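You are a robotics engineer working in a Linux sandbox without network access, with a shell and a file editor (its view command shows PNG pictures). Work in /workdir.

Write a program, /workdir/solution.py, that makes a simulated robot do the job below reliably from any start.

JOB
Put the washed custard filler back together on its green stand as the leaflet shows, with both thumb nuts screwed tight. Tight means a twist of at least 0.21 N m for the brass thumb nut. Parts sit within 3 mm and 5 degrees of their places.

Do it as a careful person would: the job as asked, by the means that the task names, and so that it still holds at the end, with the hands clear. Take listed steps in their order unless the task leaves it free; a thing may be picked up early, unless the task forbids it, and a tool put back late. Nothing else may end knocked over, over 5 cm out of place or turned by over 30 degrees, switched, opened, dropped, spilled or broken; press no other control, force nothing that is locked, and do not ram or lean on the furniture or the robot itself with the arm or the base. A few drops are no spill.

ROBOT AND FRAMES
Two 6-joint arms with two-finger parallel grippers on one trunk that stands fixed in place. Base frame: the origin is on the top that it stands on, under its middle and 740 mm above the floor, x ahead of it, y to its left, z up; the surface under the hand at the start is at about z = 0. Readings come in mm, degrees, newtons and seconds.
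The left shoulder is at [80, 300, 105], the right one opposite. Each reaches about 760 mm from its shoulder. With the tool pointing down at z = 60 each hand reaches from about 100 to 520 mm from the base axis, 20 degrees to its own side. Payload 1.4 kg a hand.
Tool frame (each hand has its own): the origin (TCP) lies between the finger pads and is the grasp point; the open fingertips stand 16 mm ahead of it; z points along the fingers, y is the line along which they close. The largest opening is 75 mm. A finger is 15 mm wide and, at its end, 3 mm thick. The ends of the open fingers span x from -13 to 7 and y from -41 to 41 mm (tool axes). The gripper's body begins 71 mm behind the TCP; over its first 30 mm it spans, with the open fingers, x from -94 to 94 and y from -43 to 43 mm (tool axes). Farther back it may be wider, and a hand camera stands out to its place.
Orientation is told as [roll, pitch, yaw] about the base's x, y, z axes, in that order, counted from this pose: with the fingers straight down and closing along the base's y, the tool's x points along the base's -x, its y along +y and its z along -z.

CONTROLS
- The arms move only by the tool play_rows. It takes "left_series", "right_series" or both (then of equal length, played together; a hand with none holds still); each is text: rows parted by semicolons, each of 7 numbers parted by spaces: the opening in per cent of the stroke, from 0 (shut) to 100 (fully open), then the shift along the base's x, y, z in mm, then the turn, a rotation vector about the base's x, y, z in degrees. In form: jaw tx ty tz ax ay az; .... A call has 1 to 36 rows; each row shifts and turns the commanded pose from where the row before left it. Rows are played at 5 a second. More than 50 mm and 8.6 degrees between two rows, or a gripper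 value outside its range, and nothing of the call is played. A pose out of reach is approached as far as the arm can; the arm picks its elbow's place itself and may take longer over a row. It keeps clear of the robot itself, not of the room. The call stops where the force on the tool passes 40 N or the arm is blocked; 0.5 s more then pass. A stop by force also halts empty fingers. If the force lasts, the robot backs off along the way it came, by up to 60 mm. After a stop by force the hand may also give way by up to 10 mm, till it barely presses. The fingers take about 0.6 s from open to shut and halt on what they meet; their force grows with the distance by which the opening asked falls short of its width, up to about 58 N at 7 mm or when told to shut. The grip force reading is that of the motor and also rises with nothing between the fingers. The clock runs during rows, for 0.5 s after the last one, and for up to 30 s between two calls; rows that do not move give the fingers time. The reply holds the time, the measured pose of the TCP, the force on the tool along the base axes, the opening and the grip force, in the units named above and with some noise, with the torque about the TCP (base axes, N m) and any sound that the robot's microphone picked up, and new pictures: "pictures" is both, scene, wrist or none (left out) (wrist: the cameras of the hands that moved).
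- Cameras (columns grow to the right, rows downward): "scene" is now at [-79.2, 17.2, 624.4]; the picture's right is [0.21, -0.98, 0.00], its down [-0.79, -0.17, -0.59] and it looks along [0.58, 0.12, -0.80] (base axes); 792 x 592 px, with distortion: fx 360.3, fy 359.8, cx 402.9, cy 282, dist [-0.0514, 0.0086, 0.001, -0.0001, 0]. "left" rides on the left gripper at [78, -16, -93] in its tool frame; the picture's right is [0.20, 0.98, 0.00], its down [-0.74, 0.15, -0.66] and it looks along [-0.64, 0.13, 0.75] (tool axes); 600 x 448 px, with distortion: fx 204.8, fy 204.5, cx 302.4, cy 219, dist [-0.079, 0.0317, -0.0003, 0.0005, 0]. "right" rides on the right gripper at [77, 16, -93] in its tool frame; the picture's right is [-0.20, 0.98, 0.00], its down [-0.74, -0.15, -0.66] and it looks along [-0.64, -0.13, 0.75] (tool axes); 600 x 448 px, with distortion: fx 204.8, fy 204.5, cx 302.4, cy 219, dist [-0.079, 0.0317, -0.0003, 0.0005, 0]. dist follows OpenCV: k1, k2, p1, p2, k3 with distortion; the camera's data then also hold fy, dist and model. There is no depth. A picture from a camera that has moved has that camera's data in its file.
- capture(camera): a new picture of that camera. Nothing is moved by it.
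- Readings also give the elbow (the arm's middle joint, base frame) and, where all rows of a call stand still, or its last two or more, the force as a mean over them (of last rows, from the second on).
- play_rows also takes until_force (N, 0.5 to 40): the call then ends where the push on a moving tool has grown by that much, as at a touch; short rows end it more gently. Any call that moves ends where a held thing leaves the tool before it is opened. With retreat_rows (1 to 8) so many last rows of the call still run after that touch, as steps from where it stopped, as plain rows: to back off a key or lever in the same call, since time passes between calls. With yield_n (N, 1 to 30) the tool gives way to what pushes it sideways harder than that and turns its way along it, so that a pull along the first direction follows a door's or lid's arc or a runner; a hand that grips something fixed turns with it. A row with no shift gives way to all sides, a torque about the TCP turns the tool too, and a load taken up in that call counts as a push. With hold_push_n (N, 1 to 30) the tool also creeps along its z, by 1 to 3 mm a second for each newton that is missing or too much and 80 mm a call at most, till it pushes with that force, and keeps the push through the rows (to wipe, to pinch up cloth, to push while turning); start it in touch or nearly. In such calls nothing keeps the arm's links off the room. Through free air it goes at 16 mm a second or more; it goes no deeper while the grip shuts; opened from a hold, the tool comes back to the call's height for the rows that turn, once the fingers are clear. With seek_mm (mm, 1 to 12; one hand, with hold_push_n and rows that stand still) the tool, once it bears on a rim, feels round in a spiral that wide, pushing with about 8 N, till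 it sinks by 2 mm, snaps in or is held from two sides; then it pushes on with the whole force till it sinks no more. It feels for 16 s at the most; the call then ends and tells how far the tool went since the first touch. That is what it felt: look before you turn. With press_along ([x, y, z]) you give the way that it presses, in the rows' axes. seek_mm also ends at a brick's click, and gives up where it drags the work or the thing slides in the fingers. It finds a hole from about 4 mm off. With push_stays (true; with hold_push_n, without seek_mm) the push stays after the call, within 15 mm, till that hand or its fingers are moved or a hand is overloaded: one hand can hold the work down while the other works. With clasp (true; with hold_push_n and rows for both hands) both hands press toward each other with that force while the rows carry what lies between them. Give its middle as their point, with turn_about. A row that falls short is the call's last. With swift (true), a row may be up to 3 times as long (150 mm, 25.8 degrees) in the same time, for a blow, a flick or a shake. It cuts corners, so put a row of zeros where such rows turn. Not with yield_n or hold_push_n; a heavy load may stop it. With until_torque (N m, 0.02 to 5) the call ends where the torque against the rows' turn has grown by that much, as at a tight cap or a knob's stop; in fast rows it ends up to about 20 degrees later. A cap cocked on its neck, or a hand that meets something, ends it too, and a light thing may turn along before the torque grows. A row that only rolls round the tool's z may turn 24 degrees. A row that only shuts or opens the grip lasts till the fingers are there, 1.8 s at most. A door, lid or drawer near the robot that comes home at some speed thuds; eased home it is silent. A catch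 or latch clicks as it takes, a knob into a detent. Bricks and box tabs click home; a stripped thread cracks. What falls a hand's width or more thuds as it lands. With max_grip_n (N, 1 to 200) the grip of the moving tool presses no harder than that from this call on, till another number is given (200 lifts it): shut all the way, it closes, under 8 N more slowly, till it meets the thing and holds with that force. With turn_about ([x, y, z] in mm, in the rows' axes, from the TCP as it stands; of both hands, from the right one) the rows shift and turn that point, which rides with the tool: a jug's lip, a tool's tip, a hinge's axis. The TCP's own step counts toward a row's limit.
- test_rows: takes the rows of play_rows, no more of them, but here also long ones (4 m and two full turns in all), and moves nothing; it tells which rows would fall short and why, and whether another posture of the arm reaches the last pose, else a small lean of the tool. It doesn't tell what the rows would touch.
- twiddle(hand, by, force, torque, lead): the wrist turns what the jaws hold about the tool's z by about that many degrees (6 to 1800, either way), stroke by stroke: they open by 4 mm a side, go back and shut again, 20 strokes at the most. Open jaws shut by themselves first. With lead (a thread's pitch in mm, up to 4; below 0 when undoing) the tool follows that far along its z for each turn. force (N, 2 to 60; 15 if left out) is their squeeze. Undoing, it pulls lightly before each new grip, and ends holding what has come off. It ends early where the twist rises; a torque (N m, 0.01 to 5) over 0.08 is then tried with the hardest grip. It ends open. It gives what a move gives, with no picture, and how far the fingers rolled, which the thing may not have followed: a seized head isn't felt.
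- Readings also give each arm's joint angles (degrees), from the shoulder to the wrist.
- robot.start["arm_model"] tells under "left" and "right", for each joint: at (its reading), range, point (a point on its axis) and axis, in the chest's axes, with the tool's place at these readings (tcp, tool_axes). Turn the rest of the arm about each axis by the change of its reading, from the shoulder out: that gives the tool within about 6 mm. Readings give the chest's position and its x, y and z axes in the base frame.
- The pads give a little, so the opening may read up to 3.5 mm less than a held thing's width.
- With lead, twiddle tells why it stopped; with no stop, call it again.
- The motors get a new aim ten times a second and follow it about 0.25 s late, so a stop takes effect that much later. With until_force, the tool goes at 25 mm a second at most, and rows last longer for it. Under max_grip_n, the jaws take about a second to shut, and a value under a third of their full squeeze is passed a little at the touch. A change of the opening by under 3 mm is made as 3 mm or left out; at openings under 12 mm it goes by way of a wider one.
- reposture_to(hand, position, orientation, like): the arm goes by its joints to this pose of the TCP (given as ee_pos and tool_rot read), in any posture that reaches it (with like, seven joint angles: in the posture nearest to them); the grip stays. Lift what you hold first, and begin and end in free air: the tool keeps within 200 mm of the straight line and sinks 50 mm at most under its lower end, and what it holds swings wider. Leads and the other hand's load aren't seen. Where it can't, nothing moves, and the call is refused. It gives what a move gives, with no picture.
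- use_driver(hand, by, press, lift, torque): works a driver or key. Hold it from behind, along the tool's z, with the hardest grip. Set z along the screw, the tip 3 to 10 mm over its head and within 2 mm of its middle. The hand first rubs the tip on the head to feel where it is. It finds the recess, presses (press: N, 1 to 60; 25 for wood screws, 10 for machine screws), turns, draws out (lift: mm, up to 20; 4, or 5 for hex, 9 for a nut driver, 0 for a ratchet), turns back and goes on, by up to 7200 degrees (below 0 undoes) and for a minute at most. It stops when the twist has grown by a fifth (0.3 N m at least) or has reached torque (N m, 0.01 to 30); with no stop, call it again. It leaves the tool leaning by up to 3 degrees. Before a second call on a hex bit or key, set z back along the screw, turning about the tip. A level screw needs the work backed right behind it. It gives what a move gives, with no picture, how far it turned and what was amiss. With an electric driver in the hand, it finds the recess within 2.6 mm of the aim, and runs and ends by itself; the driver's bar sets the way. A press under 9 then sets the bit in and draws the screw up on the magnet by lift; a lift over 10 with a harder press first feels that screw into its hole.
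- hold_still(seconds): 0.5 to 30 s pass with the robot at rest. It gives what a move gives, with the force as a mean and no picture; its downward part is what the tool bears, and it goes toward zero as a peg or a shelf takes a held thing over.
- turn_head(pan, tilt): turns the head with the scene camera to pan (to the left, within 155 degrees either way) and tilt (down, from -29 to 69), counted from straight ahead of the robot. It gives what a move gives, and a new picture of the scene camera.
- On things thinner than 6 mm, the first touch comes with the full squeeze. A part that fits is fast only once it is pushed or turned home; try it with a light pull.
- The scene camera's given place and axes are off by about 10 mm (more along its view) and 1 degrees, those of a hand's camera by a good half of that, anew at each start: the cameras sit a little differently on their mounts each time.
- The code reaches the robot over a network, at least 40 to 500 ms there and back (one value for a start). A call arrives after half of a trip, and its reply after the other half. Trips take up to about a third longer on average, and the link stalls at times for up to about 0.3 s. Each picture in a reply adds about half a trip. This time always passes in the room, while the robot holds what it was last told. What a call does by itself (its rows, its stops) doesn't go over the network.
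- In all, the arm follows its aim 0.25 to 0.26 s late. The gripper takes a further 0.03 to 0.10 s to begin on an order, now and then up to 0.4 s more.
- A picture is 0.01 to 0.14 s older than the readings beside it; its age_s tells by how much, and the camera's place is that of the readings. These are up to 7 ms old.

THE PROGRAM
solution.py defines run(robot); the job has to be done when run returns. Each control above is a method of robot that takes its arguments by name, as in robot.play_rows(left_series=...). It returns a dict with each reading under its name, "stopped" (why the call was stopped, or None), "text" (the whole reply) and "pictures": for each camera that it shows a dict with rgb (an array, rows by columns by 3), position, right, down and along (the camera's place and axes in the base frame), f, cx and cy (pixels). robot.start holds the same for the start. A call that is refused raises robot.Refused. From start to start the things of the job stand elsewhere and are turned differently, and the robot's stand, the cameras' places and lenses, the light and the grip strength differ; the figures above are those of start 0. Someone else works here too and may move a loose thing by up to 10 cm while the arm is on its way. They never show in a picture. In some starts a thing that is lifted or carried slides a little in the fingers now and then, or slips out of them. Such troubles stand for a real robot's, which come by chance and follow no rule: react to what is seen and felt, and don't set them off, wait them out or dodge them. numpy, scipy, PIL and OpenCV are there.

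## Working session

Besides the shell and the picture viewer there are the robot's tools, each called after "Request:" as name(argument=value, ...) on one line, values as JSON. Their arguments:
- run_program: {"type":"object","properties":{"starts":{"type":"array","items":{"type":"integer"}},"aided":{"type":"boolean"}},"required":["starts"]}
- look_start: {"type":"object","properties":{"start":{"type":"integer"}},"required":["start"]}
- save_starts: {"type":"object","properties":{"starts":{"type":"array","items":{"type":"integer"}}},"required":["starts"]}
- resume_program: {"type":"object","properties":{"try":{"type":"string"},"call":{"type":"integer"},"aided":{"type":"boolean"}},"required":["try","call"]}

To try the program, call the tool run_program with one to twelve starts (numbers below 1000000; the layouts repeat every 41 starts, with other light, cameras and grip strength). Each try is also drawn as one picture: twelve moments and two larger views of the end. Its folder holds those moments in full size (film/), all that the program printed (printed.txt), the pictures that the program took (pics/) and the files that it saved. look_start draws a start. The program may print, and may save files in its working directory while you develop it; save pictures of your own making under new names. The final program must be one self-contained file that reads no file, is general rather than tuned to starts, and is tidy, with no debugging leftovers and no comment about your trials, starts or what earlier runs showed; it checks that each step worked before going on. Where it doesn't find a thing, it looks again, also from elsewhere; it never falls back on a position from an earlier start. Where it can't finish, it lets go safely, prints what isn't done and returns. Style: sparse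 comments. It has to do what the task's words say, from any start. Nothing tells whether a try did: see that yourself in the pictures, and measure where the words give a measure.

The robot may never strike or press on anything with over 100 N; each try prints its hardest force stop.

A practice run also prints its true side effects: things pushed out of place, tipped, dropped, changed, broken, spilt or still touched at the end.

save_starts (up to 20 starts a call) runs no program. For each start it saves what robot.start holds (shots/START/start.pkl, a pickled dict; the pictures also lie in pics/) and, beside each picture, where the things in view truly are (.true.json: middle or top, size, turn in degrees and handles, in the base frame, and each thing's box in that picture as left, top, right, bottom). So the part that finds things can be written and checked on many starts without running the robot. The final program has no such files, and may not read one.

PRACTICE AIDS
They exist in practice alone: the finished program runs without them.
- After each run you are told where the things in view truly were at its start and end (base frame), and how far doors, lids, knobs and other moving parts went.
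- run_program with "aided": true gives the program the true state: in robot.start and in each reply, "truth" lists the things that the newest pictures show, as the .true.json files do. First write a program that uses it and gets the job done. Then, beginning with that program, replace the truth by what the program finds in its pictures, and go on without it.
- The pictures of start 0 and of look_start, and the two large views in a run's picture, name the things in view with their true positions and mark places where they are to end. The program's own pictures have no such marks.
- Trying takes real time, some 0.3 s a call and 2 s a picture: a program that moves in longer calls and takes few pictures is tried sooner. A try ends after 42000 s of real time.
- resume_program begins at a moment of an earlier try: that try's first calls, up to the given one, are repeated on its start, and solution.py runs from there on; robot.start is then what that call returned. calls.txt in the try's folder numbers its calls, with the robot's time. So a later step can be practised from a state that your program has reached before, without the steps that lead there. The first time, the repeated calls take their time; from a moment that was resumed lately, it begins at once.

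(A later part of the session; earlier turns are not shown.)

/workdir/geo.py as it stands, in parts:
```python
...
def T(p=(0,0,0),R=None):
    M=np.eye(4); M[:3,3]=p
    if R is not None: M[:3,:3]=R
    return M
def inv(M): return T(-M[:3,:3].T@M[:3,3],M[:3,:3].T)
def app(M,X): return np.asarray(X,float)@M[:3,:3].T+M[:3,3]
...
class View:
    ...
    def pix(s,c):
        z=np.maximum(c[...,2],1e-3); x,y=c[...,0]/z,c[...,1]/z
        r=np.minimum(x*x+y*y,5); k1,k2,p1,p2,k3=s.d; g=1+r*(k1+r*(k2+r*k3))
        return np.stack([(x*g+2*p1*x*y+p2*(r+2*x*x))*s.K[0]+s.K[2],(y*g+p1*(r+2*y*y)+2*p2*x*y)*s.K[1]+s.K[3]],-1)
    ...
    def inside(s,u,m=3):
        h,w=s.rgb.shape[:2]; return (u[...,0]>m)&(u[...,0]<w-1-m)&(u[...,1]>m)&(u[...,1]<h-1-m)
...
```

View /tmp/a.png

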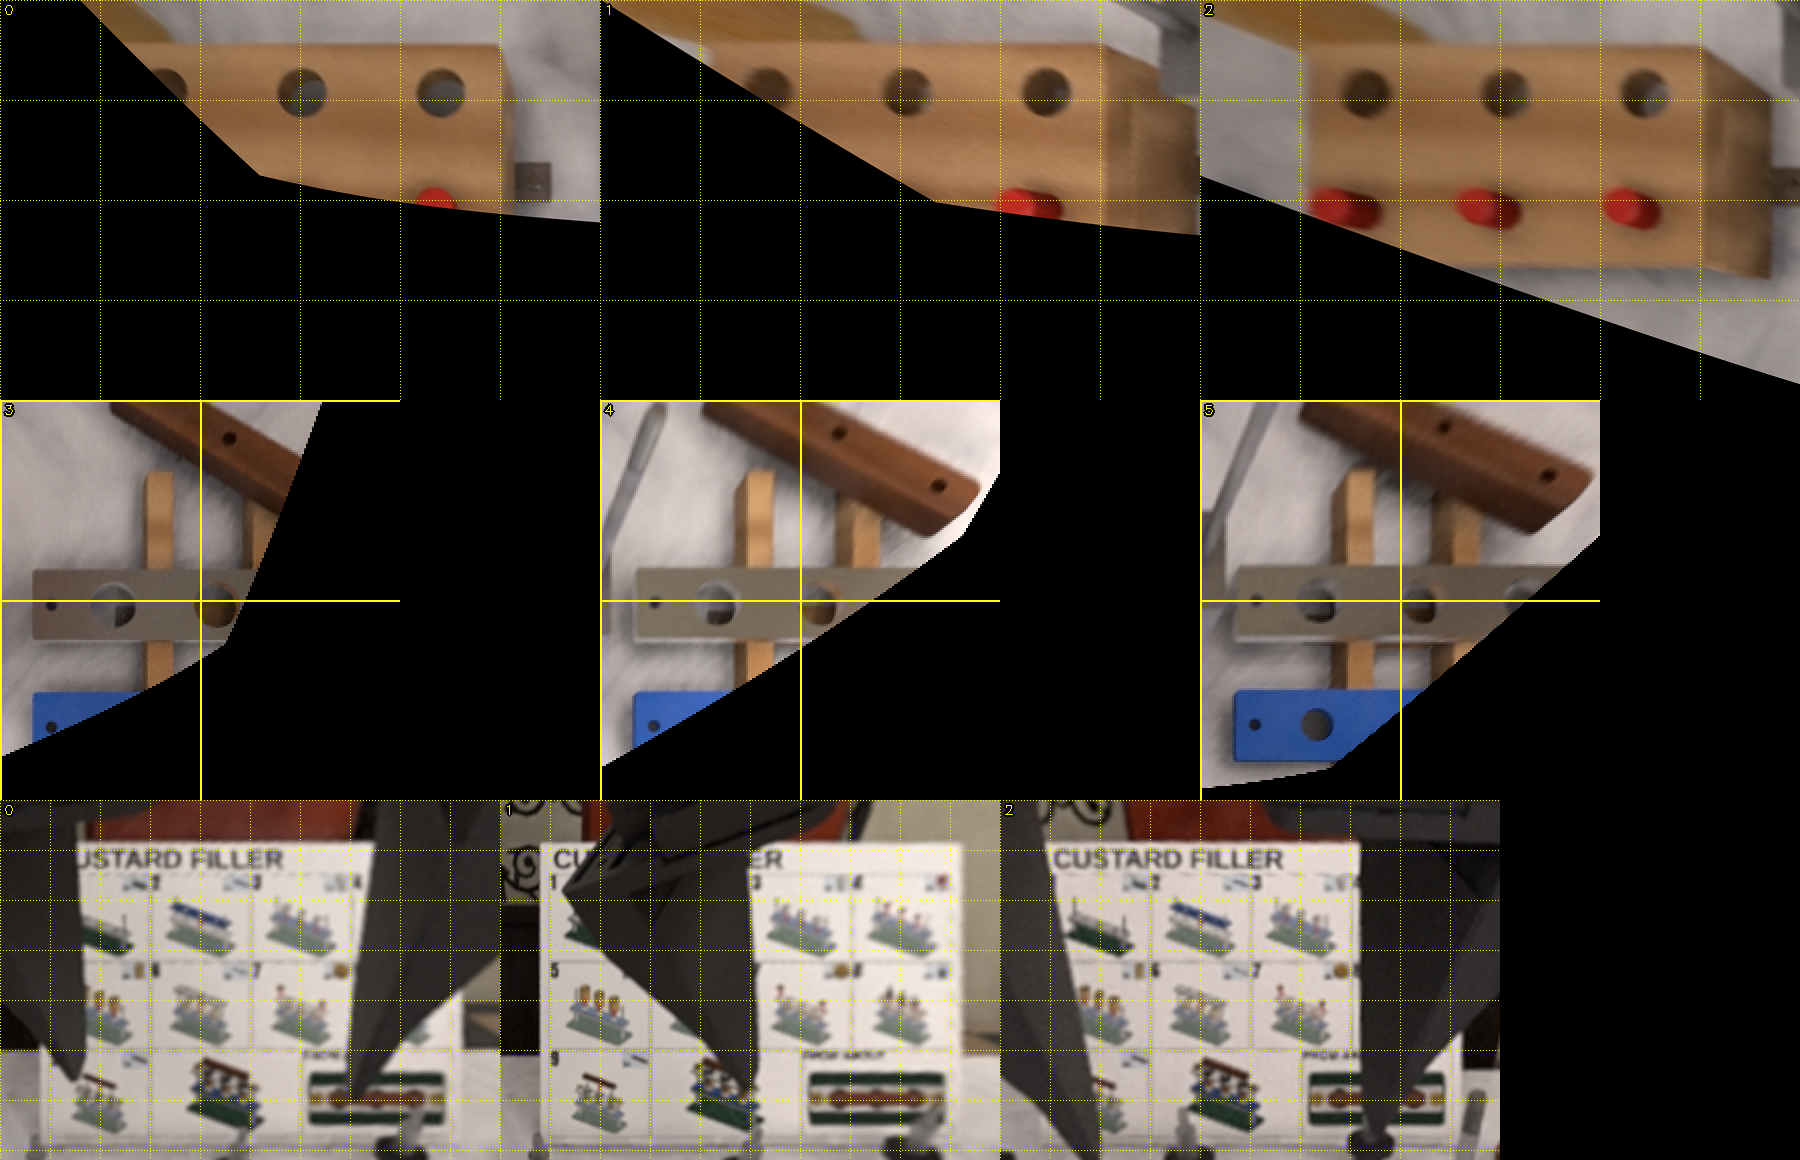

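```bash
cd /workdir && ls && cat kin.py && cat base.py && cat geo.py
```

```text
__pycache__
ba.py
base.py
body.py
crop.py
fitkin.py
g1.py
g2.py
g3.py
g4.py
g5.py
g6.py
geo.py
grip.pkl
kin.py
mont.py
pics
runs
sfm.py
shots
solution.py
start0
tab.py
views0.pkl
views0b.pkl
views0c.pkl
vis.py
import numpy as np
from scipy.spatial.transform import Rotation as Rot
SIDE={'left':1,'right':-1}
R0=np.diag([-1.,1,-1])
def rx(a): c,s=np.cos(np.radians(a)),np.sin(np.radians(a)); return np.array([[1,0,0],[0,c,-s],[0,s,c]])
def ry(a): c,s=np.cos(np.radians(a)),np.sin(np.radians(a)); return np.array([[c,0,s],[0,1,0],[-s,0,c]])
def rz(a): c,s=np.cos(np.radians(a)),np.sin(np.radians(a)); return np.array([[c,-s,0],[s,c,0],[0,0,1]])
LO=np.array([-148,-88,2,-88,2,-118.]);HI=np.array([173,118,175,88,178,118.])
def fk(h,q,chain=False):
    s=SIDE[h]
    R=rz(-s*q[0]); p1=np.array([60,300*s,105.])+R@[20,0,0]
    R=R@ry(q[1]); p2=p1+R@[0,0,264]
    R=R@ry(q[2]-90); p3=p2+R@[245,0,60]
    R=R@ry(q[3]-90); p4=p3+R@[0,0,-74]
    R=R@rx(s*(q[4]-90))@rz(s*q[5]); p=p4+R@[-44,0,-166.3]
    return (p,R@R0,[p1,p2,p3,p4]) if chain else (p,R@R0)
def ik(h,p,R):
    s=SIDE[h]; M=R@R0; w=p-M@[-44,0,-166.3]-[60,300*s,105]
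    az=np.degrees(np.arctan2(w[1],w[0])); M=rz(-az)@M
    b=-np.degrees(np.arcsin(np.clip(M[1,2],-1,1))); a=np.degrees(np.arctan2(M[0,2],M[2,2]))
    c=np.degrees(np.arctan2(M[1,0],M[1,1]))
    x=np.hypot(w[0],w[1])-20+74*np.sin(np.radians(a)); z=w[2]+74*np.cos(np.radians(a))
    l=np.hypot(245,60); k=(x*x+z*z-264**2-l*l)/(2*264*l)
    if abs(k)>1: return None
    e=np.arccos(k); q2=np.degrees(np.arctan2(x,z)-np.arctan2(l*np.sin(e),264+l*np.cos(e)))
    q3=np.degrees(e+np.arctan2(60,245))
    return np.array([-s*az,q2,q3,a+180-q2-q3,90+s*b,s*c])
import numpy as np, pickle, time, os, sys
from kin import *
np.set_printoptions(precision=1,suppress=True,linewidth=170)
def rpy2R(r): return Rot.from_euler('xyz',r,degrees=True).as_matrix()@R0
def R2rpy(R): return Rot.from_matrix(R@R0).as_euler('xyz',degrees=True)
def ori(yaw,tilt,roll=0): return rz(yaw)@ry(-tilt)@rx(roll)@R0
def az(h,p): return np.degrees(np.arctan2(p[1]-300*SIDE[h],p[0]-60))
def ok(q): return q is not None and (q>LO+3).all() and (q<HI-3.5).all() and q[2]>22
class Bot:
    def __init__(s,robot):
        s.r=robot; s.last=robot.start; s.log=[]
        s.cmd={h:s.pose(h) for h in('left','right')}
        s.jaw={'left':100,'right':100}
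    def pose(s,h): return np.array(s.last[h+'_ee_pos']),rpy2R(s.last[h+'_tool_rot'])
    def q(s,h): return np.delete(s.last[h+'_joint angles'],2)
    def play(s,h,poses,still=2,pictures='none',quiet=False,**kw):
        rows=[]
        for p,R in poses:
            p0,Ra=s.cmd[h]; rows.append(np.r_[s.jaw[h],p-p0,Rot.from_matrix(R@Ra.T).as_rotvec(degrees=True)]); s.cmd[h]=(np.array(p,float),R)
        rows+=[np.r_[s.jaw[h],np.zeros(6)]]*still
        rows=[' '.join('%.3f'%x for x in r) for r in rows]
        while rows:
            a,rows=rows[:36],rows[36:]
            s.last=s.r.play_rows(**{h+'_series':';'.join(a)},pictures=pictures if not rows else 'none',**kw)
            s.last['cmd']=dict(s.cmd); s.log.append(s.last)
        if not quiet: s.show(h)
    def joint(s,h,p,R,**kw):
        q1=ik(h,np.array(p,float),R)
        if not ok(q1): print('UNREACHABLE',h,p,q1); return False
        s.toq(h,q1,**kw); return True
    def toq(s,h,q1,**kw):
        q0=ik(h,*s.cmd[h]); q1=np.array(q1,float)
        for n in range(1,200):
            P=[fk(h,q0+(q1-q0)*k/n) for k in range(n+1)]
            if all(np.linalg.norm(a[0]-b[0])<35 and Rot.from_matrix(a[1]@b[1].T).magnitude()<0.12 for a,b in zip(P,P[1:])): break
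        s.play(h,P[1:],**kw)
    def line(s,h,p,R=None,step=20,**kw):
        p0,Ra=s.cmd[h]; R=Ra if R is None else R; p=np.array(p,float); rv=Rot.from_matrix(R@Ra.T).as_rotvec()
        n=int(max(1,np.ceil(np.linalg.norm(p-p0)/step),np.ceil(np.linalg.norm(rv)/0.1)))
        s.play(h,[(p0+(p-p0)*k/n,Rot.from_rotvec(rv*k/n).as_matrix()@Ra) for k in range(1,n+1)],**kw)
    def show(s,h):
        L=s.last; qc=ik(h,*s.cmd[h]); p,R=s.pose(h)
        print('%.1f'%L['time_s'],h[0],'cmd',s.cmd[h][0],'dp',p-s.cmd[h][0],'dq',s.q(h)-qc if qc is not None else None,'F',L[h+'_ft_force'],'op',L[h+'_opening'],L['stopped'] or '',[v[:90] for k,v in L.items() if 'reach' in k] or '')
    def save(s):
        for l in s.log: l.pop('text',None)
        pickle.dump(s.log,open('log.pkl','wb'))
import numpy as np, cv2
from scipy.spatial.transform import Rotation as Rot
from scipy.spatial import ConvexHull

def T(p=(0,0,0),R=None):
    M=np.eye(4); M[:3,3]=p
    if R is not None: M[:3,:3]=R
    return M
def inv(M): return T(-M[:3,:3].T@M[:3,3],M[:3,:3].T)
def app(M,X): return np.asarray(X,float)@M[:3,:3].T+M[:3,3]
def exp(d): return T(d[:3],Rot.from_rotvec(d[3:],degrees=True).as_matrix())
def log(M): return np.r_[M[:3,3],Rot.from_matrix(M[:3,:3]).as_rotvec(degrees=True)]

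def ring(r,z,y=0,x=0,step=2.5):
    a=np.arange(n:=max(12,int(2*np.pi*r/step)))*2*np.pi/n
    return np.c_[x+r*np.cos(a),y+r*np.sin(a),z+0*a],np.c_[-np.sin(a),np.cos(a),0*a]
def line(a,b,step=4,n=None):
    a,b=np.array(a,float),np.array(b,float); L=np.linalg.norm(b-a); n=n or max(1,int(L/step))
    return a+(b-a)*((np.arange(n)+.5)/n)[:,None],np.tile((b-a)/L,(n,1))

class View:
    def __init__(s,pic,pose=None):
        s.rgb=np.asarray(pic['rgb'])
        s.given=T(pic['position'],Rot.from_matrix(np.array([pic['right'],pic['down'],pic['along']]).T).as_matrix())
        s.T=s.given if pose is None else pose
        s.K=np.array([pic['f'],pic.get('fy',pic['f']),pic['cx'],pic['cy']]); s.d=np.array(pic.get('dist',[0]*5),float)
        s.img=cv2.GaussianBlur(s.rgb.astype(np.float32),(0,0),.6)
    def pix(s,c):
        z=np.maximum(c[...,2],1e-3); x,y=c[...,0]/z,c[...,1]/z
        r=np.minimum(x*x+y*y,5); k1,k2,p1,p2,k3=s.d; g=1+r*(k1+r*(k2+r*k3))
        return np.stack([(x*g+2*p1*x*y+p2*(r+2*x*x))*s.K[0]+s.K[2],(y*g+p1*(r+2*y*y)+2*p2*x*y)*s.K[1]+s.K[3]],-1)
    def px(s,X): return s.pix(app(inv(s.T),X))
    def inside(s,u,m=3):
        h,w=s.rgb.shape[:2]; return (u[...,0]>m)&(u[...,0]<w-1-m)&(u[...,1]>m)&(u[...,1]<h-1-m)
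def sample(img,u):
    u=u.astype(np.float32); return cv2.remap(img,u[...,0],u[...,1],cv2.INTER_LINEAR,borderMode=cv2.BORDER_REPLICATE)
def edges(v,u,n,w):
    t=np.arange(-w-1,w+1.01,.5); tg=n[:,::-1]*[1,-1]
    U=u[:,None]+t[None,:,None]*n[:,None]
    I=sum(sample(v.img,U+k*tg[:,None]) for k in(-1,0,1))/3
    g=np.linalg.norm(I[:,2:]-I[:,:-2],axis=2); a,b,c=g[:,:-2],g[:,1:-1],g[:,2:]
    pos=t[2:-2]+.25*(a-c)/np.minimum(a-2*b+c,-1e-6)
    sc=((b>=a)&(b>c))*b/(b+8)*np.exp(-.5*(t[2:-2]/(.7*w))**2)
    k=sc.argmax(1); i=np.arange(len(u))
    return np.where(sc[i,k]>0,pos[i,k],0),b[i,k]*(sc[i,k]>0)
def cone(r0,z0,r1,z1,eye,y=0,n=None):
    k=(r1-r0)/(z1-z0); e=eye-[0,y,0]; c=(r0+k*(e[2]-z0))/np.hypot(*e[:2]); out=[]
    for sg in(-1,1):
        a=np.arctan2(e[1],e[0])+sg*np.arccos(np.clip(c,-1,1)); d=np.array([np.cos(a),np.sin(a),0])
        out.append(line(d*r0+[0,y,z0],d*r1+[0,y,z1],2,n))
    return out
def hit_cone(X,e,r0,z0,r1,z1,y=0):
    X=X-[0,y,0]; D=e-[0,y,0]-X; dz=np.where(abs(D[:,2])<1e-6,1e-6,D[:,2])
    ta,tb=(z0+.1-X[:,2])/dz,(z1-.1-X[:,2])/dz; lo=np.maximum(np.minimum(ta,tb),0); hi=np.minimum(np.maximum(ta,tb),1)
    k=(r1-r0)/(z1-z0); r=r0-.15+k*(X[:,2]-z0)
    A=D[:,0]**2+D[:,1]**2-(k*dz)**2; B=X[:,0]*D[:,0]+X[:,1]*D[:,1]-r*k*dz; C=X[:,0]**2+X[:,1]**2-r*r
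    f=lambda t:(A*t+2*B)*t+C
    return (lo<hi)&(np.minimum(np.minimum(f(lo),f(hi)),f(np.clip(-B/np.maximum(A,1e-9),lo,hi)))<0)
def hit_box(X,e,lo,hi):
    D=e-X; D=np.where(abs(D)<1e-6,1e-6,D); a,b=(np.array(lo)+.15-X)/D,(np.array(hi)-.15-X)/D
    return np.maximum(np.minimum(a,b).max(1),0)<np.minimum(np.maximum(a,b).min(1),1)
def dots(v,X,scale=2,im=None,col=(255,255,0)):
    if im is None: im=cv2.resize(v.rgb[...,::-1],None,fx=scale,fy=scale,interpolation=cv2.INTER_CUBIC)
    for u in (v.px(X)+.5)*scale-.5:
        if 0<=u[0]<im.shape[1]-1 and 0<=u[1]<im.shape[0]-1: im[int(round(u[1])),int(round(u[0]))]=col
    return im
```

```bash
cd /workdir && cat g3.py && cat g5.py && cat tab.py && cat mont.py && cat crop.py && cat solution.py
```

```text
import pickle
from geo import *; from mont import mont
np.set_printoptions(precision=2,suppress=True,linewidth=200)
V,meta=pickle.load(open('views0b.pkl','rb'))
G=dict(sw=26,sl=136,sz=84,st=14,hr=11.2,hp=74,bw=55,bl=140,bz=8,sp=119,sr=3.9,pr=9,pp=119,gr=12.5,gs=4.5,cr=17,cs=4.5,gw=26,gl=136,cw=26,cl=136,vr=9,top=168,tr=2.5,wr=26)
names=list(G);g0=np.array(list(G.values()),float)
def model(g,eye):
    sw,sl,sz,st,hr,hp,bw,bl,bz,sp,sr,pr,pp,gr,gs,cr,cs,gw,gl,cw,cl,vr,top,tr,wr=g; C=[]
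    rg=lambda r,z,y,x=0,n=24:ring(r,z,y,x,step=2*np.pi*r/n-1e-6)
    for z in(sz,sz-st):
        for s in(-1,1): C+=[line([s*sw,-sl+4,z],[s*sw,sl-4,z],n=40),line([-sw+4,s*sl,z],[sw-4,s*sl,z],n=12)]
    for z in(bz,0):
        for s in(-1,1): C+=[line([s*bw,-bl+14,z],[s*bw,bl-14,z],n=40),line([-bw+14,s*bl,z],[bw-14,s*bl,z],n=20)]
    for y in(-hp,0,hp): C+=[rg(hr,sz,y),rg(gr,20,y-310,-60),rg(cr,22,y-310,30)]
    for y in(-1,1): C+=cone(sr,sz+2,sr,160,eye,y*sp,20)+cone(pr,bz+2,pr,sz-st-2,eye,y*pp,15)+[rg(gs,20,y*sp-310,-60,12),rg(cs,22,y*sp-310,30,12),rg(tr,top,y*sp,0,12)]
    for x,z,w,l in[(-60,20,gw,gl),(30,22,cw,cl)]:
        for s in(-1,1): C+=[line([x+s*w,-310-l+6,z],[x+s*w,-310+l-6,z],n=30),line([x-w+6,-310+s*l,z],[x+w-6,-310+s*l,z],n=10)]
    for y in(230,300,370): C+=[rg(vr,59,y,-70,12)]
    X=np.vstack([c[0] for c in C]);D=np.vstack([c[1] for c in C])
    hid=hit_box(X,eye,[-sw,-sl,sz-st],[sw,sl,sz])|hit_box(X,eye,[-bw,-bl,0],[bw,bl,bz])
    for y in(-1,1): hid|=hit_cone(X,eye,sr,sz,sr,164,y*sp)|hit_cone(X,eye,pr,bz,pr,sz-st,y*pp)
    return X,D,~hid
base=[v.T.copy() for v in V]
def pose(i,x):
    M=base[i].copy();M[:3,3]=(M[:3,3]-[315,50,79.35])*(1+x[6]/100);return T([0,0,84])@exp(x[:6])@M
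x=np.r_[np.zeros(7),g0];x[6]=-2.7
for w in(5,5,4,4,3,3,2,2,2):
    M=[]
    for i,v in enumerate(V):
        v.T=pose(i,x);X,D,ok=model(x[7:],v.T[:3,3]);u=v.px(X);n=(v.px(X+.1*D)-u)[:,::-1]*[1,-1];n/=np.linalg.norm(n,axis=1,keepdims=True)+1e-9
        ok&=v.inside(u,8)&(app(inv(v.T),X)[:,2]>30)&~((u[:,1]>195)&(abs(u[:,0]-300)<190));t,g=edges(v,u[ok],n[ok],w)
        M.append((ok,n[ok],u[ok]+t[:,None]*n[ok],g/(g+8)))
    def f(x):
        o=[]
        for i,(v,(ok,n,u,g)) in enumerate(zip(V,M)):
            v.T=pose(i,x);o.append(g*((v.px(model(x[7:],v.T[:3,3])[0][ok])-u)*n).sum(1))
        return np.r_[np.concatenate(o),.3*(x[7:]-g0)]
    r=f(x);J=np.array([(f(x+1e-3*e)-r)/1e-3 for e in np.eye(len(x))]).T;d=np.zeros(len(x))
    for it in range(10):
        W=1/np.sqrt(1+((r+J@d)/(w/6))**2);d=-np.linalg.lstsq(J*W[:,None],r*W,rcond=None)[0]
    x=x+d
    if w in(4,2):print(w,x[:7],dict(zip(names,x[7:].round(1).tolist())),np.median(abs(r)))
for i,v in enumerate(V): v.T=T([315,50,0])@pose(i,x)
pickle.dump((V,meta),open('views0c.pkl','wb'))
ims=[]
for i in(20,30,36,41):
    v=V[i];X,D,ok=model(x[7:],v.T[:3,3]-[315,50,0]);ims.append(dots(v,X[ok]+[315,50,0],2)[:480,0:900])
mont(ims,'/tmp/a.png',2,1)
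import pickle
from geo import *; from mont import mont
from base import rpy2R,SIDE
from scipy.optimize import least_squares
np.set_printoptions(precision=1,suppress=True,linewidth=200)
L=[l for l in pickle.load(open('runs/008_start0/log.pkl','rb')) if l['pictures']][:4]
PIC=[]  # view, side, opening, mount index
nom={h:[] for h in SIDE}
for s in range(46):
    d=pickle.load(open(f'shots/{s}/start.pkl','rb'))
    for h in('right','left'):
        v=View(d['pictures'][h]);nom[h].append(inv(T(d[h+'_ee_pos'],rpy2R(d[h+'_tool_rot'])))@v.given);PIC.append((v,h,75,len(PIC)))
NOM={h:T(np.mean([m[:3,3] for m in nom[h]],0),Rot.from_matrix([m[:3,:3] for m in nom[h]]).mean().as_matrix()) for h in SIDE}
for h in SIDE: print(h,np.round(NOM[h][:3,3],2),np.round(Rot.from_matrix(NOM[h][:3,:3]).as_rotvec(degrees=True),2).tolist(),np.std([m[:3,3] for m in nom[h]],0))
nm=len(PIC)
PIC+=[(View(l['pictures']['right']),'right',o,0) for l,o in zip(L,[75,50,25.1,0])]
v=PIC[-4][0];M0=T(NOM['right'][:3,3]+[1.5,1,2.5],exp([0,0,0,1,0,0])[:3,:3]@NOM['right'][:3,:3])
def back(u,ax,val):
    u=(np.array(u)+.5)/2.5-.5+[130,170];n=cv2.undistortPoints(u[None,None],np.array([[v.K[0],0,v.K[2]],[0,v.K[1],v.K[3]],[0,0,1]]),v.d)[0,0]
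    d=M0[:3,:3]@np.r_[n,1];return M0[:3,3]+d*(val-M0[ax,3])/d[ax]
S=[(-1,(283,108),(258,160),0,5),(-1,(250,178),(105,345),0,3),(-1,(308,140),(326,390),1,-37.5),(-1,(296,103),(306,130),1,-37.5),
(1,(588,62),(593,130),1,37.5),(1,(600,160),(648,390),1,37.5),(1,(600,60),(645,118),0,5),(1,(655,130),(865,290),0,3),(1,(874,300),(898,345),0,5),(1,(890,367),(805,460),0,-5),
(-1,(338,412),(405,411),0,3),(-1,(92,365),(48,450),0,7),(0,(470,474),(640,463),0,-5),(0,(172,580),(156,622),0,-5),(0,(735,575),(750,622),0,-5),(0,(165,631),(310,637),0,-10),(0,(324,645),(320,685),0,-30),(0,(661,645),(668,685),0,-30)]
side=np.array([s[0] for s in S]);E0=np.array([[back(s[1],*s[3:]),back(s[2],*s[3:])] for s in S]);E0[:,:,1]-=side[:,None]*37.5
fr=(np.arange(10)+.5)/10
def pts(E,h,o):
    X=E[:,:1]+(E[:,1:]-E[:,:1])*fr[None,:,None];X=X+np.c_[0*side,side*o/2,0*side][:,None];D=np.repeat((E[:,1]-E[:,0])[:,None],10,1)
    m=np.array([1,-SIDE[h],1]);return X.reshape(-1,3)*m,D.reshape(-1,3)*m
def mount(h,d): return T(NOM[h][:3,3]+d[:3],exp(d)[:3,:3]@NOM[h][:3,:3])
sig=np.array([4,4,4,.55,.55,.55]);E=E0.copy();Dm=np.zeros((nm,6));rng=np.random.default_rng(0)
for v,h,o,k in PIC[:nm]:
    g=v.img.mean(2);X,D=pts(E,h,o);mu=np.zeros(6);sg=sig*[1,1,1,.3,.3,.3]
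    gx=cv2.GaussianBlur(np.log(g+15),(0,0),1.5);G=np.dstack([cv2.Sobel(gx,-1,1,0),cv2.Sobel(gx,-1,0,1)])
    v.T=mount(h,mu);u=v.px(X);n=(v.px(X+.01*D)-u)[:,::-1]*[1,-1];n/=np.linalg.norm(n,axis=1,keepdims=True)
    J=[]
    for e in np.eye(6): v.T=mount(h,e);J.append(v.px(X)-u)
    J=np.array(J)
    for it,N in enumerate([6000,1500,1000,1000]):
        c=mu+sg*rng.normal(size=(N,6));U=u+np.einsum('nk,kij->nij',c,J);sc=np.minimum(abs((sample(G,U)*n).sum(2)),.6)[:,:80].mean(1)
        b=c[np.argsort(-sc)[:8]];mu=b[0] if it==0 else b.mean(0);sg=sg*.4
    Dm[k]=mu
for w in(3,3,2,2,2,2,1.5,1.5):
    H=np.zeros((E.size+6*nm,)*2);B=np.zeros(len(H));rs=[]
    for v,h,o,k in PIC:
        def pr(E,d): v.T=mount(h,d);return v.px(pts(E,h,o)[0])
        u=pr(E,Dm[k]);X,D=pts(E,h,o);n=(v.px(X+.01*D)-u)[:,::-1]*[1,-1];n/=np.linalg.norm(n,axis=1,keepdims=True)
        t,g=edges(v,u,n,w);W=g/(g+10)*v.inside(u)/np.sqrt(1+(t/(w/4))**2)/.4*(3 if o<70 else 1);rs.append(np.where(g>8,t,np.nan))
        if o<70: W=W*np.repeat(np.isin(np.arange(len(S)),[0,1,6,7,11,13,14,15,16,17]+([2,3,4,5,8,10] if o>10 else [])+([9] if o>30 else [])),10)
        J=np.zeros((len(u),len(H)))
        for a in range(2):
            for c in range(3):
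                e=np.zeros_like(E);e[:,a,c]=.01;J[np.arange(len(u)),np.arange(len(u))//10*6+a*3+c]=((pr(E+e,Dm[k])-u)*n).sum(1)/.01
        for c in range(6): J[:,E.size+6*k+c]=((pr(E,Dm[k]+.01*np.eye(6)[c])-u)*n).sum(1)/.01
        J*=W[:,None];H+=J.T@J;B+=J.T@(W*t)
    pw=np.r_[np.full(E.size,1/15**2),np.tile(1/sig**2,nm)];cur=np.r_[(E-E0).ravel(),Dm.ravel()]
    d=np.linalg.solve(H+np.diag(pw),B-pw*cur);E+=d[:E.size].reshape(E.shape);Dm+=d[E.size:].reshape(-1,6)
    print(w,np.nanmedian(np.abs(rs)),Dm[::2].mean(0),Dm[1::2].mean(0),Dm.std(0),Dm[:2].ravel())
print(np.nanmedian(np.abs(rs).reshape(len(PIC),-1,10),axis=(0,2)).round(2).tolist());print(np.sort(np.nanmedian(np.abs(rs),axis=1))[-8:])
for s,e in zip(side,E): print((int(s),*[round(float(x),1) for x in e.ravel()]),',')
pickle.dump((NOM,E,side,Dm),open('grip.pkl','wb'))
import json,glob,sys
def things(s):
    out={}
    for c in ['scene','left','right']:
        try: d=json.load(open(f'shots/{s}/pics/000_{c}.true.json'))
        except: continue
        for t in d['things']:
            out[(t['name'],tuple(t['centre']))]=t
    return sorted(out.values(),key=lambda t:t['name'])
if __name__=='__main__':
  for s in map(int,sys.argv[1:]):
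    print('==',s)
    for t in things(s):
        print('  ',t['name'],[int(x) for x in t['centre']],[int(x) for x in t['size']],t['yaw'],t['tilt'],t['foot_top_z'],{k:v for k,v in t.items() if k not in('name','centre','size','yaw','tilt','foot_top_z','box')} or '')
import cv2,sys,numpy as np
def mont(files,out,cols=2,scale=1.0,crop=None,labels=None):
    ims=[]
    for i,f in enumerate(files):
        im=cv2.imread(f) if isinstance(f,str) else f.copy()
        if crop: im=im[crop[1]:crop[3],crop[0]:crop[2]]
        im=cv2.resize(im,None,fx=scale,fy=scale,interpolation=cv2.INTER_CUBIC if scale>1 else cv2.INTER_AREA)
        l=labels[i] if labels else (f[-34:] if isinstance(f,str) else str(i))
        cv2.putText(im,l,(4,14),0,0.45,(0,0,0),3);cv2.putText(im,l,(4,14),0,0.45,(0,255,255),1)
        ims.append(im)
    h=max(i.shape[0] for i in ims);w=max(i.shape[1] for i in ims)
    rows=(len(ims)+cols-1)//cols
    M=np.zeros((rows*h,cols*w,3),np.uint8)
    for k,im in enumerate(ims): M[k//cols*h:k//cols*h+im.shape[0],k%cols*w:k%cols*w+im.shape[1]]=im
    cv2.imwrite(out,M)
if __name__=='__main__':
    mont(sys.argv[4:],sys.argv[1],int(sys.argv[2]),float(sys.argv[3]))
from vis import *
def virt(v,X,half,size=300):
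    """undistorted view centred on X, upright, spanning +-half mm"""
    X=np.array(X,float);d=X-v.p;D=np.linalg.norm(d);d/=D;r=np.cross(d,[0,0,1]);r/=np.linalg.norm(r);dn=np.cross(d,r)
    g=(np.arange(size)-(size-1)/2)/size*2*half
    P=X+g[None,:,None]*r+g[:,None,None]*dn
    u=v.px(P).astype(np.float32)
    im=cv2.remap(v.rgb,u[...,0],u[...,1],cv2.INTER_CUBIC)
    return View(dict(rgb=im,position=v.p,right=r,down=dn,along=d,f=D*size/2/half,cx=(size-1)/2,cy=(size-1)/2))
def best(V,X,n,margin=25):
    o=[]
    for i,v in enumerate(V):
        u=v.px(X);d=np.array(X)-v.p
        if d@v.R[:,2]>30 and margin<u[0]<600-margin and margin<u[1]<(215 if 130<u[0]<480 else 420): o.append((d@v.R[:,2],i))
    return [i for _,i in sorted(o)[:n]]
import sys; sys.path.insert(0,'/workdir')
from base import *
DB=np.array([.35,1.05,1.2,.9,.65,.85])
def run(robot):
    b=Bot(robot); rng=np.random.default_rng(1)
    print(robot.test_rows(left_series='100 0 0 0 0 0 0;100 0 0 200 0 0 0'))
    data=[]
    def both(Q,still):
        kw={}
        for h in Q:
            rows=[]
            for q in Q[h]+[Q[h][-1]]*still:
                p,R=fk(h,q); p0,Ra=b.cmd[h]
                rows.append(' '.join('%.4f'%x for x in np.r_[100,p-p0,Rot.from_matrix(R@Ra.T).as_rotvec(degrees=True)])); b.cmd[h]=(p,R)
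            kw[h+'_series']=';'.join(rows)
        b.last=robot.play_rows(**kw)
    for pose,(r,z,t) in enumerate([(300,230,30),(440,230,35)]):
        for h in SIDE: b.joint(h,[60+r,300*SIDE[h],z],ori(0,t),quiet=True)
        q0={h:ik(h,*b.cmd[h]) for h in SIDE}
        for n,back in[(2,1.),(5,1.),(10,1.),(5,.4)]:
            for k in range(8):
                d=np.array([1,1,1,-1,1,1])*(1 if k<4 else -1); Q={};tg={}
                for h in SIDE:
                    tg[h]=q0[h]+rng.uniform(-.3,.3,6); a=tg[h]-d*(DB+back); e=tg[h]+d*DB
                    Q[h]=[a,a,a,tg[h]-d*back+d*DB*.7]+[e-d*(back+.3*DB)*(1-(i+1)/n) for i in range(n)]
                    Q[h]=[(ik(h,*b.cmd[h])+a)/2]+Q[h]
                both(Q,1)
                for h in SIDE: data.append((pose,n,back,k,h,d,ik(h,*b.pose(h))-tg[h]))
    pickle.dump(data,open('fr.pkl','wb'))
    for h in SIDE:
        b.joint(h,[450,330*SIDE[h],130],ori(-25*SIDE[h],50),quiet=True) if 0 else None
    b.joint('left',[400,330,240],ori(0,25),quiet=True)
    b.joint('right',[330,-330,200],ori(-45,20,25),quiet=True)
    for j in(100,66,33,0):
        b.jaw['right']=j; b.play('right',[],still=4,pictures='wrist')
    b.jaw['right']=100
    b.joint('right',[300,-100,260],ori(60,30),quiet=True)
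    b.joint('left',[330,70,225],ori(-10,20),quiet=True); b.last=robot.capture(camera='right'); b.log.append(b.last)
    b.joint('left',[330,70,225],ori(-90,30),quiet=True); b.last=robot.capture(camera='right'); b.log.append(b.last)
    b.joint('left',[330,70,235],ori(-50,30),quiet=True); b.last=robot.capture(camera='right'); b.log.append(b.last)
    b.joint('left',[330,70,215],ori(20,15,-25),quiet=True); b.last=robot.capture(camera='right'); b.log.append(b.last)
    print(b.last.keys())
    print(robot.turn_head(pan=0,tilt=45)['pictures']['scene']['position'])
    b.save()
```

View /workdir/start0/pics/000_scene.png

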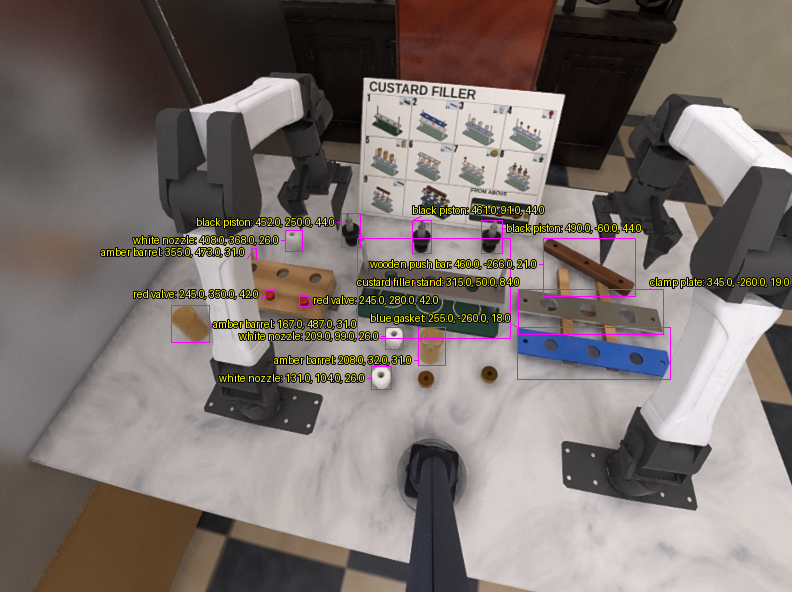

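```bash
cd /workdir && cat > /tmp/l.py <<'E'
import sys; sys.path.insert(0,'/workdir')
import pickle
from geo import *; from mont import mont
V,meta=pickle.load(open('views0c.pkl','rb'))
g=np.mgrid[0:610,0:850].astype(float)/2
s=305-g[0]; y=262-g[1]
P=np.stack([539+s*.5,y,s*.866],-1)
best=np.zeros(P.shape[:2]);im=np.zeros(P.shape,np.uint8)
for v in V:
    c=app(inv(v.T),P);u=v.pix(c);ok=v.inside(u,4)&(c[...,2]>30)&~((u[...,1]>180)&(abs(u[...,0]-300)<200))
    d=P-v.T[:3,3];D=np.linalg.norm(d,axis=2)
    q=ok*(d@[.866,0,-.5])/D/c[...,2]
    I=cv2.remap(v.rgb,u[...,0].astype(np.float32),u[...,1].astype(np.float32),cv2.INTER_CUBIC)
    m=q>best;im[m]=I[m];best[m]=q[m]
cv2.imwrite('/tmp/a.png',cv2.resize(im[...,::-1],None,fx=1.4,fy=1.4))
E
python /tmp/l.py; ls runs; ls runs/007_start0 | head; cat shots/0/pics/000_scene.true.json | head -c 1500
```

```text
002_start1
005_start0
006_start0
007_start0
008_start0
calls.txt
film
film.png
log.pkl
pics
printed.txt
solution.py
{"time_s": 0.0, "things": [{"name": "custard filler stand", "centre": [315.0, 50.0, 84.0], "size": [280.0, 110.0, 168.0], "yaw": -90.0, "tilt": 0, "foot_top_z": [0.0, 168.0], "box": [357, 238, 510, 338]}, {"name": "white nozzle", "centre": [408.0, 368.0, 26.0], "size": [32.0, 32.0, 51.0], "yaw": 17.0, "tilt": 0, "foot_top_z": [0.0, 51.0], "box": [285, 230, 302, 251]}, {"name": "white nozzle", "centre": [209.0, 99.0, 26.0], "size": [32.0, 32.0, 51.0], "yaw": -172.0, "tilt": 0, "foot_top_z": [0.0, 51.0], "box": [385, 327, 403, 349]}, {"name": "white nozzle", "centre": [131.0, 104.0, 26.0], "size": [32.0, 32.0, 51.0], "yaw": -152.0, "tilt": 0, "foot_top_z": [0.0, 51.0], "box": [371, 366, 391, 389]}, {"name": "blue gasket", "centre": [255.0, -260.0, 18.0], "size": [272.0, 52.0, 4.0], "yaw": -90.0, "tilt": 0, "foot_top_z":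 [16.0, 20.0], "box": [517, 327, 670, 379]}, {"name": "red valve", "centre": [245.0, 420.0, 42.0], "size": [18.0, 18.0, 35.0], "yaw": -90.0, "tilt": 0, "foot_top_z": [24.0, 59.0]}, {"name": "red valve", "centre": [245.0, 350.0, 42.0], "size": [18.0, 18.0, 35.0], "yaw": -90.0, "tilt": 0, "foot_top_z": [24.0, 59.0], "box": [265, 290, 275, 301]}, {"name": "red valve", "centre": [245.0, 280.0, 42.0], "size": [18.0, 18.0, 35.0], "yaw": -90.0, "tilt": 0, "foot_top_z": [24.0, 59.0], "box": [299, 296, 309, 306]}, {"name": "amber barrel", "centre": [355.0, 473.0, 31.0], "size": [43.0, 43.0, 62.0], "yaw": 30.0, "tilt": 0, "foot_top_z": [0.0, 62.0], "box": [251, 248, 256, 2
```

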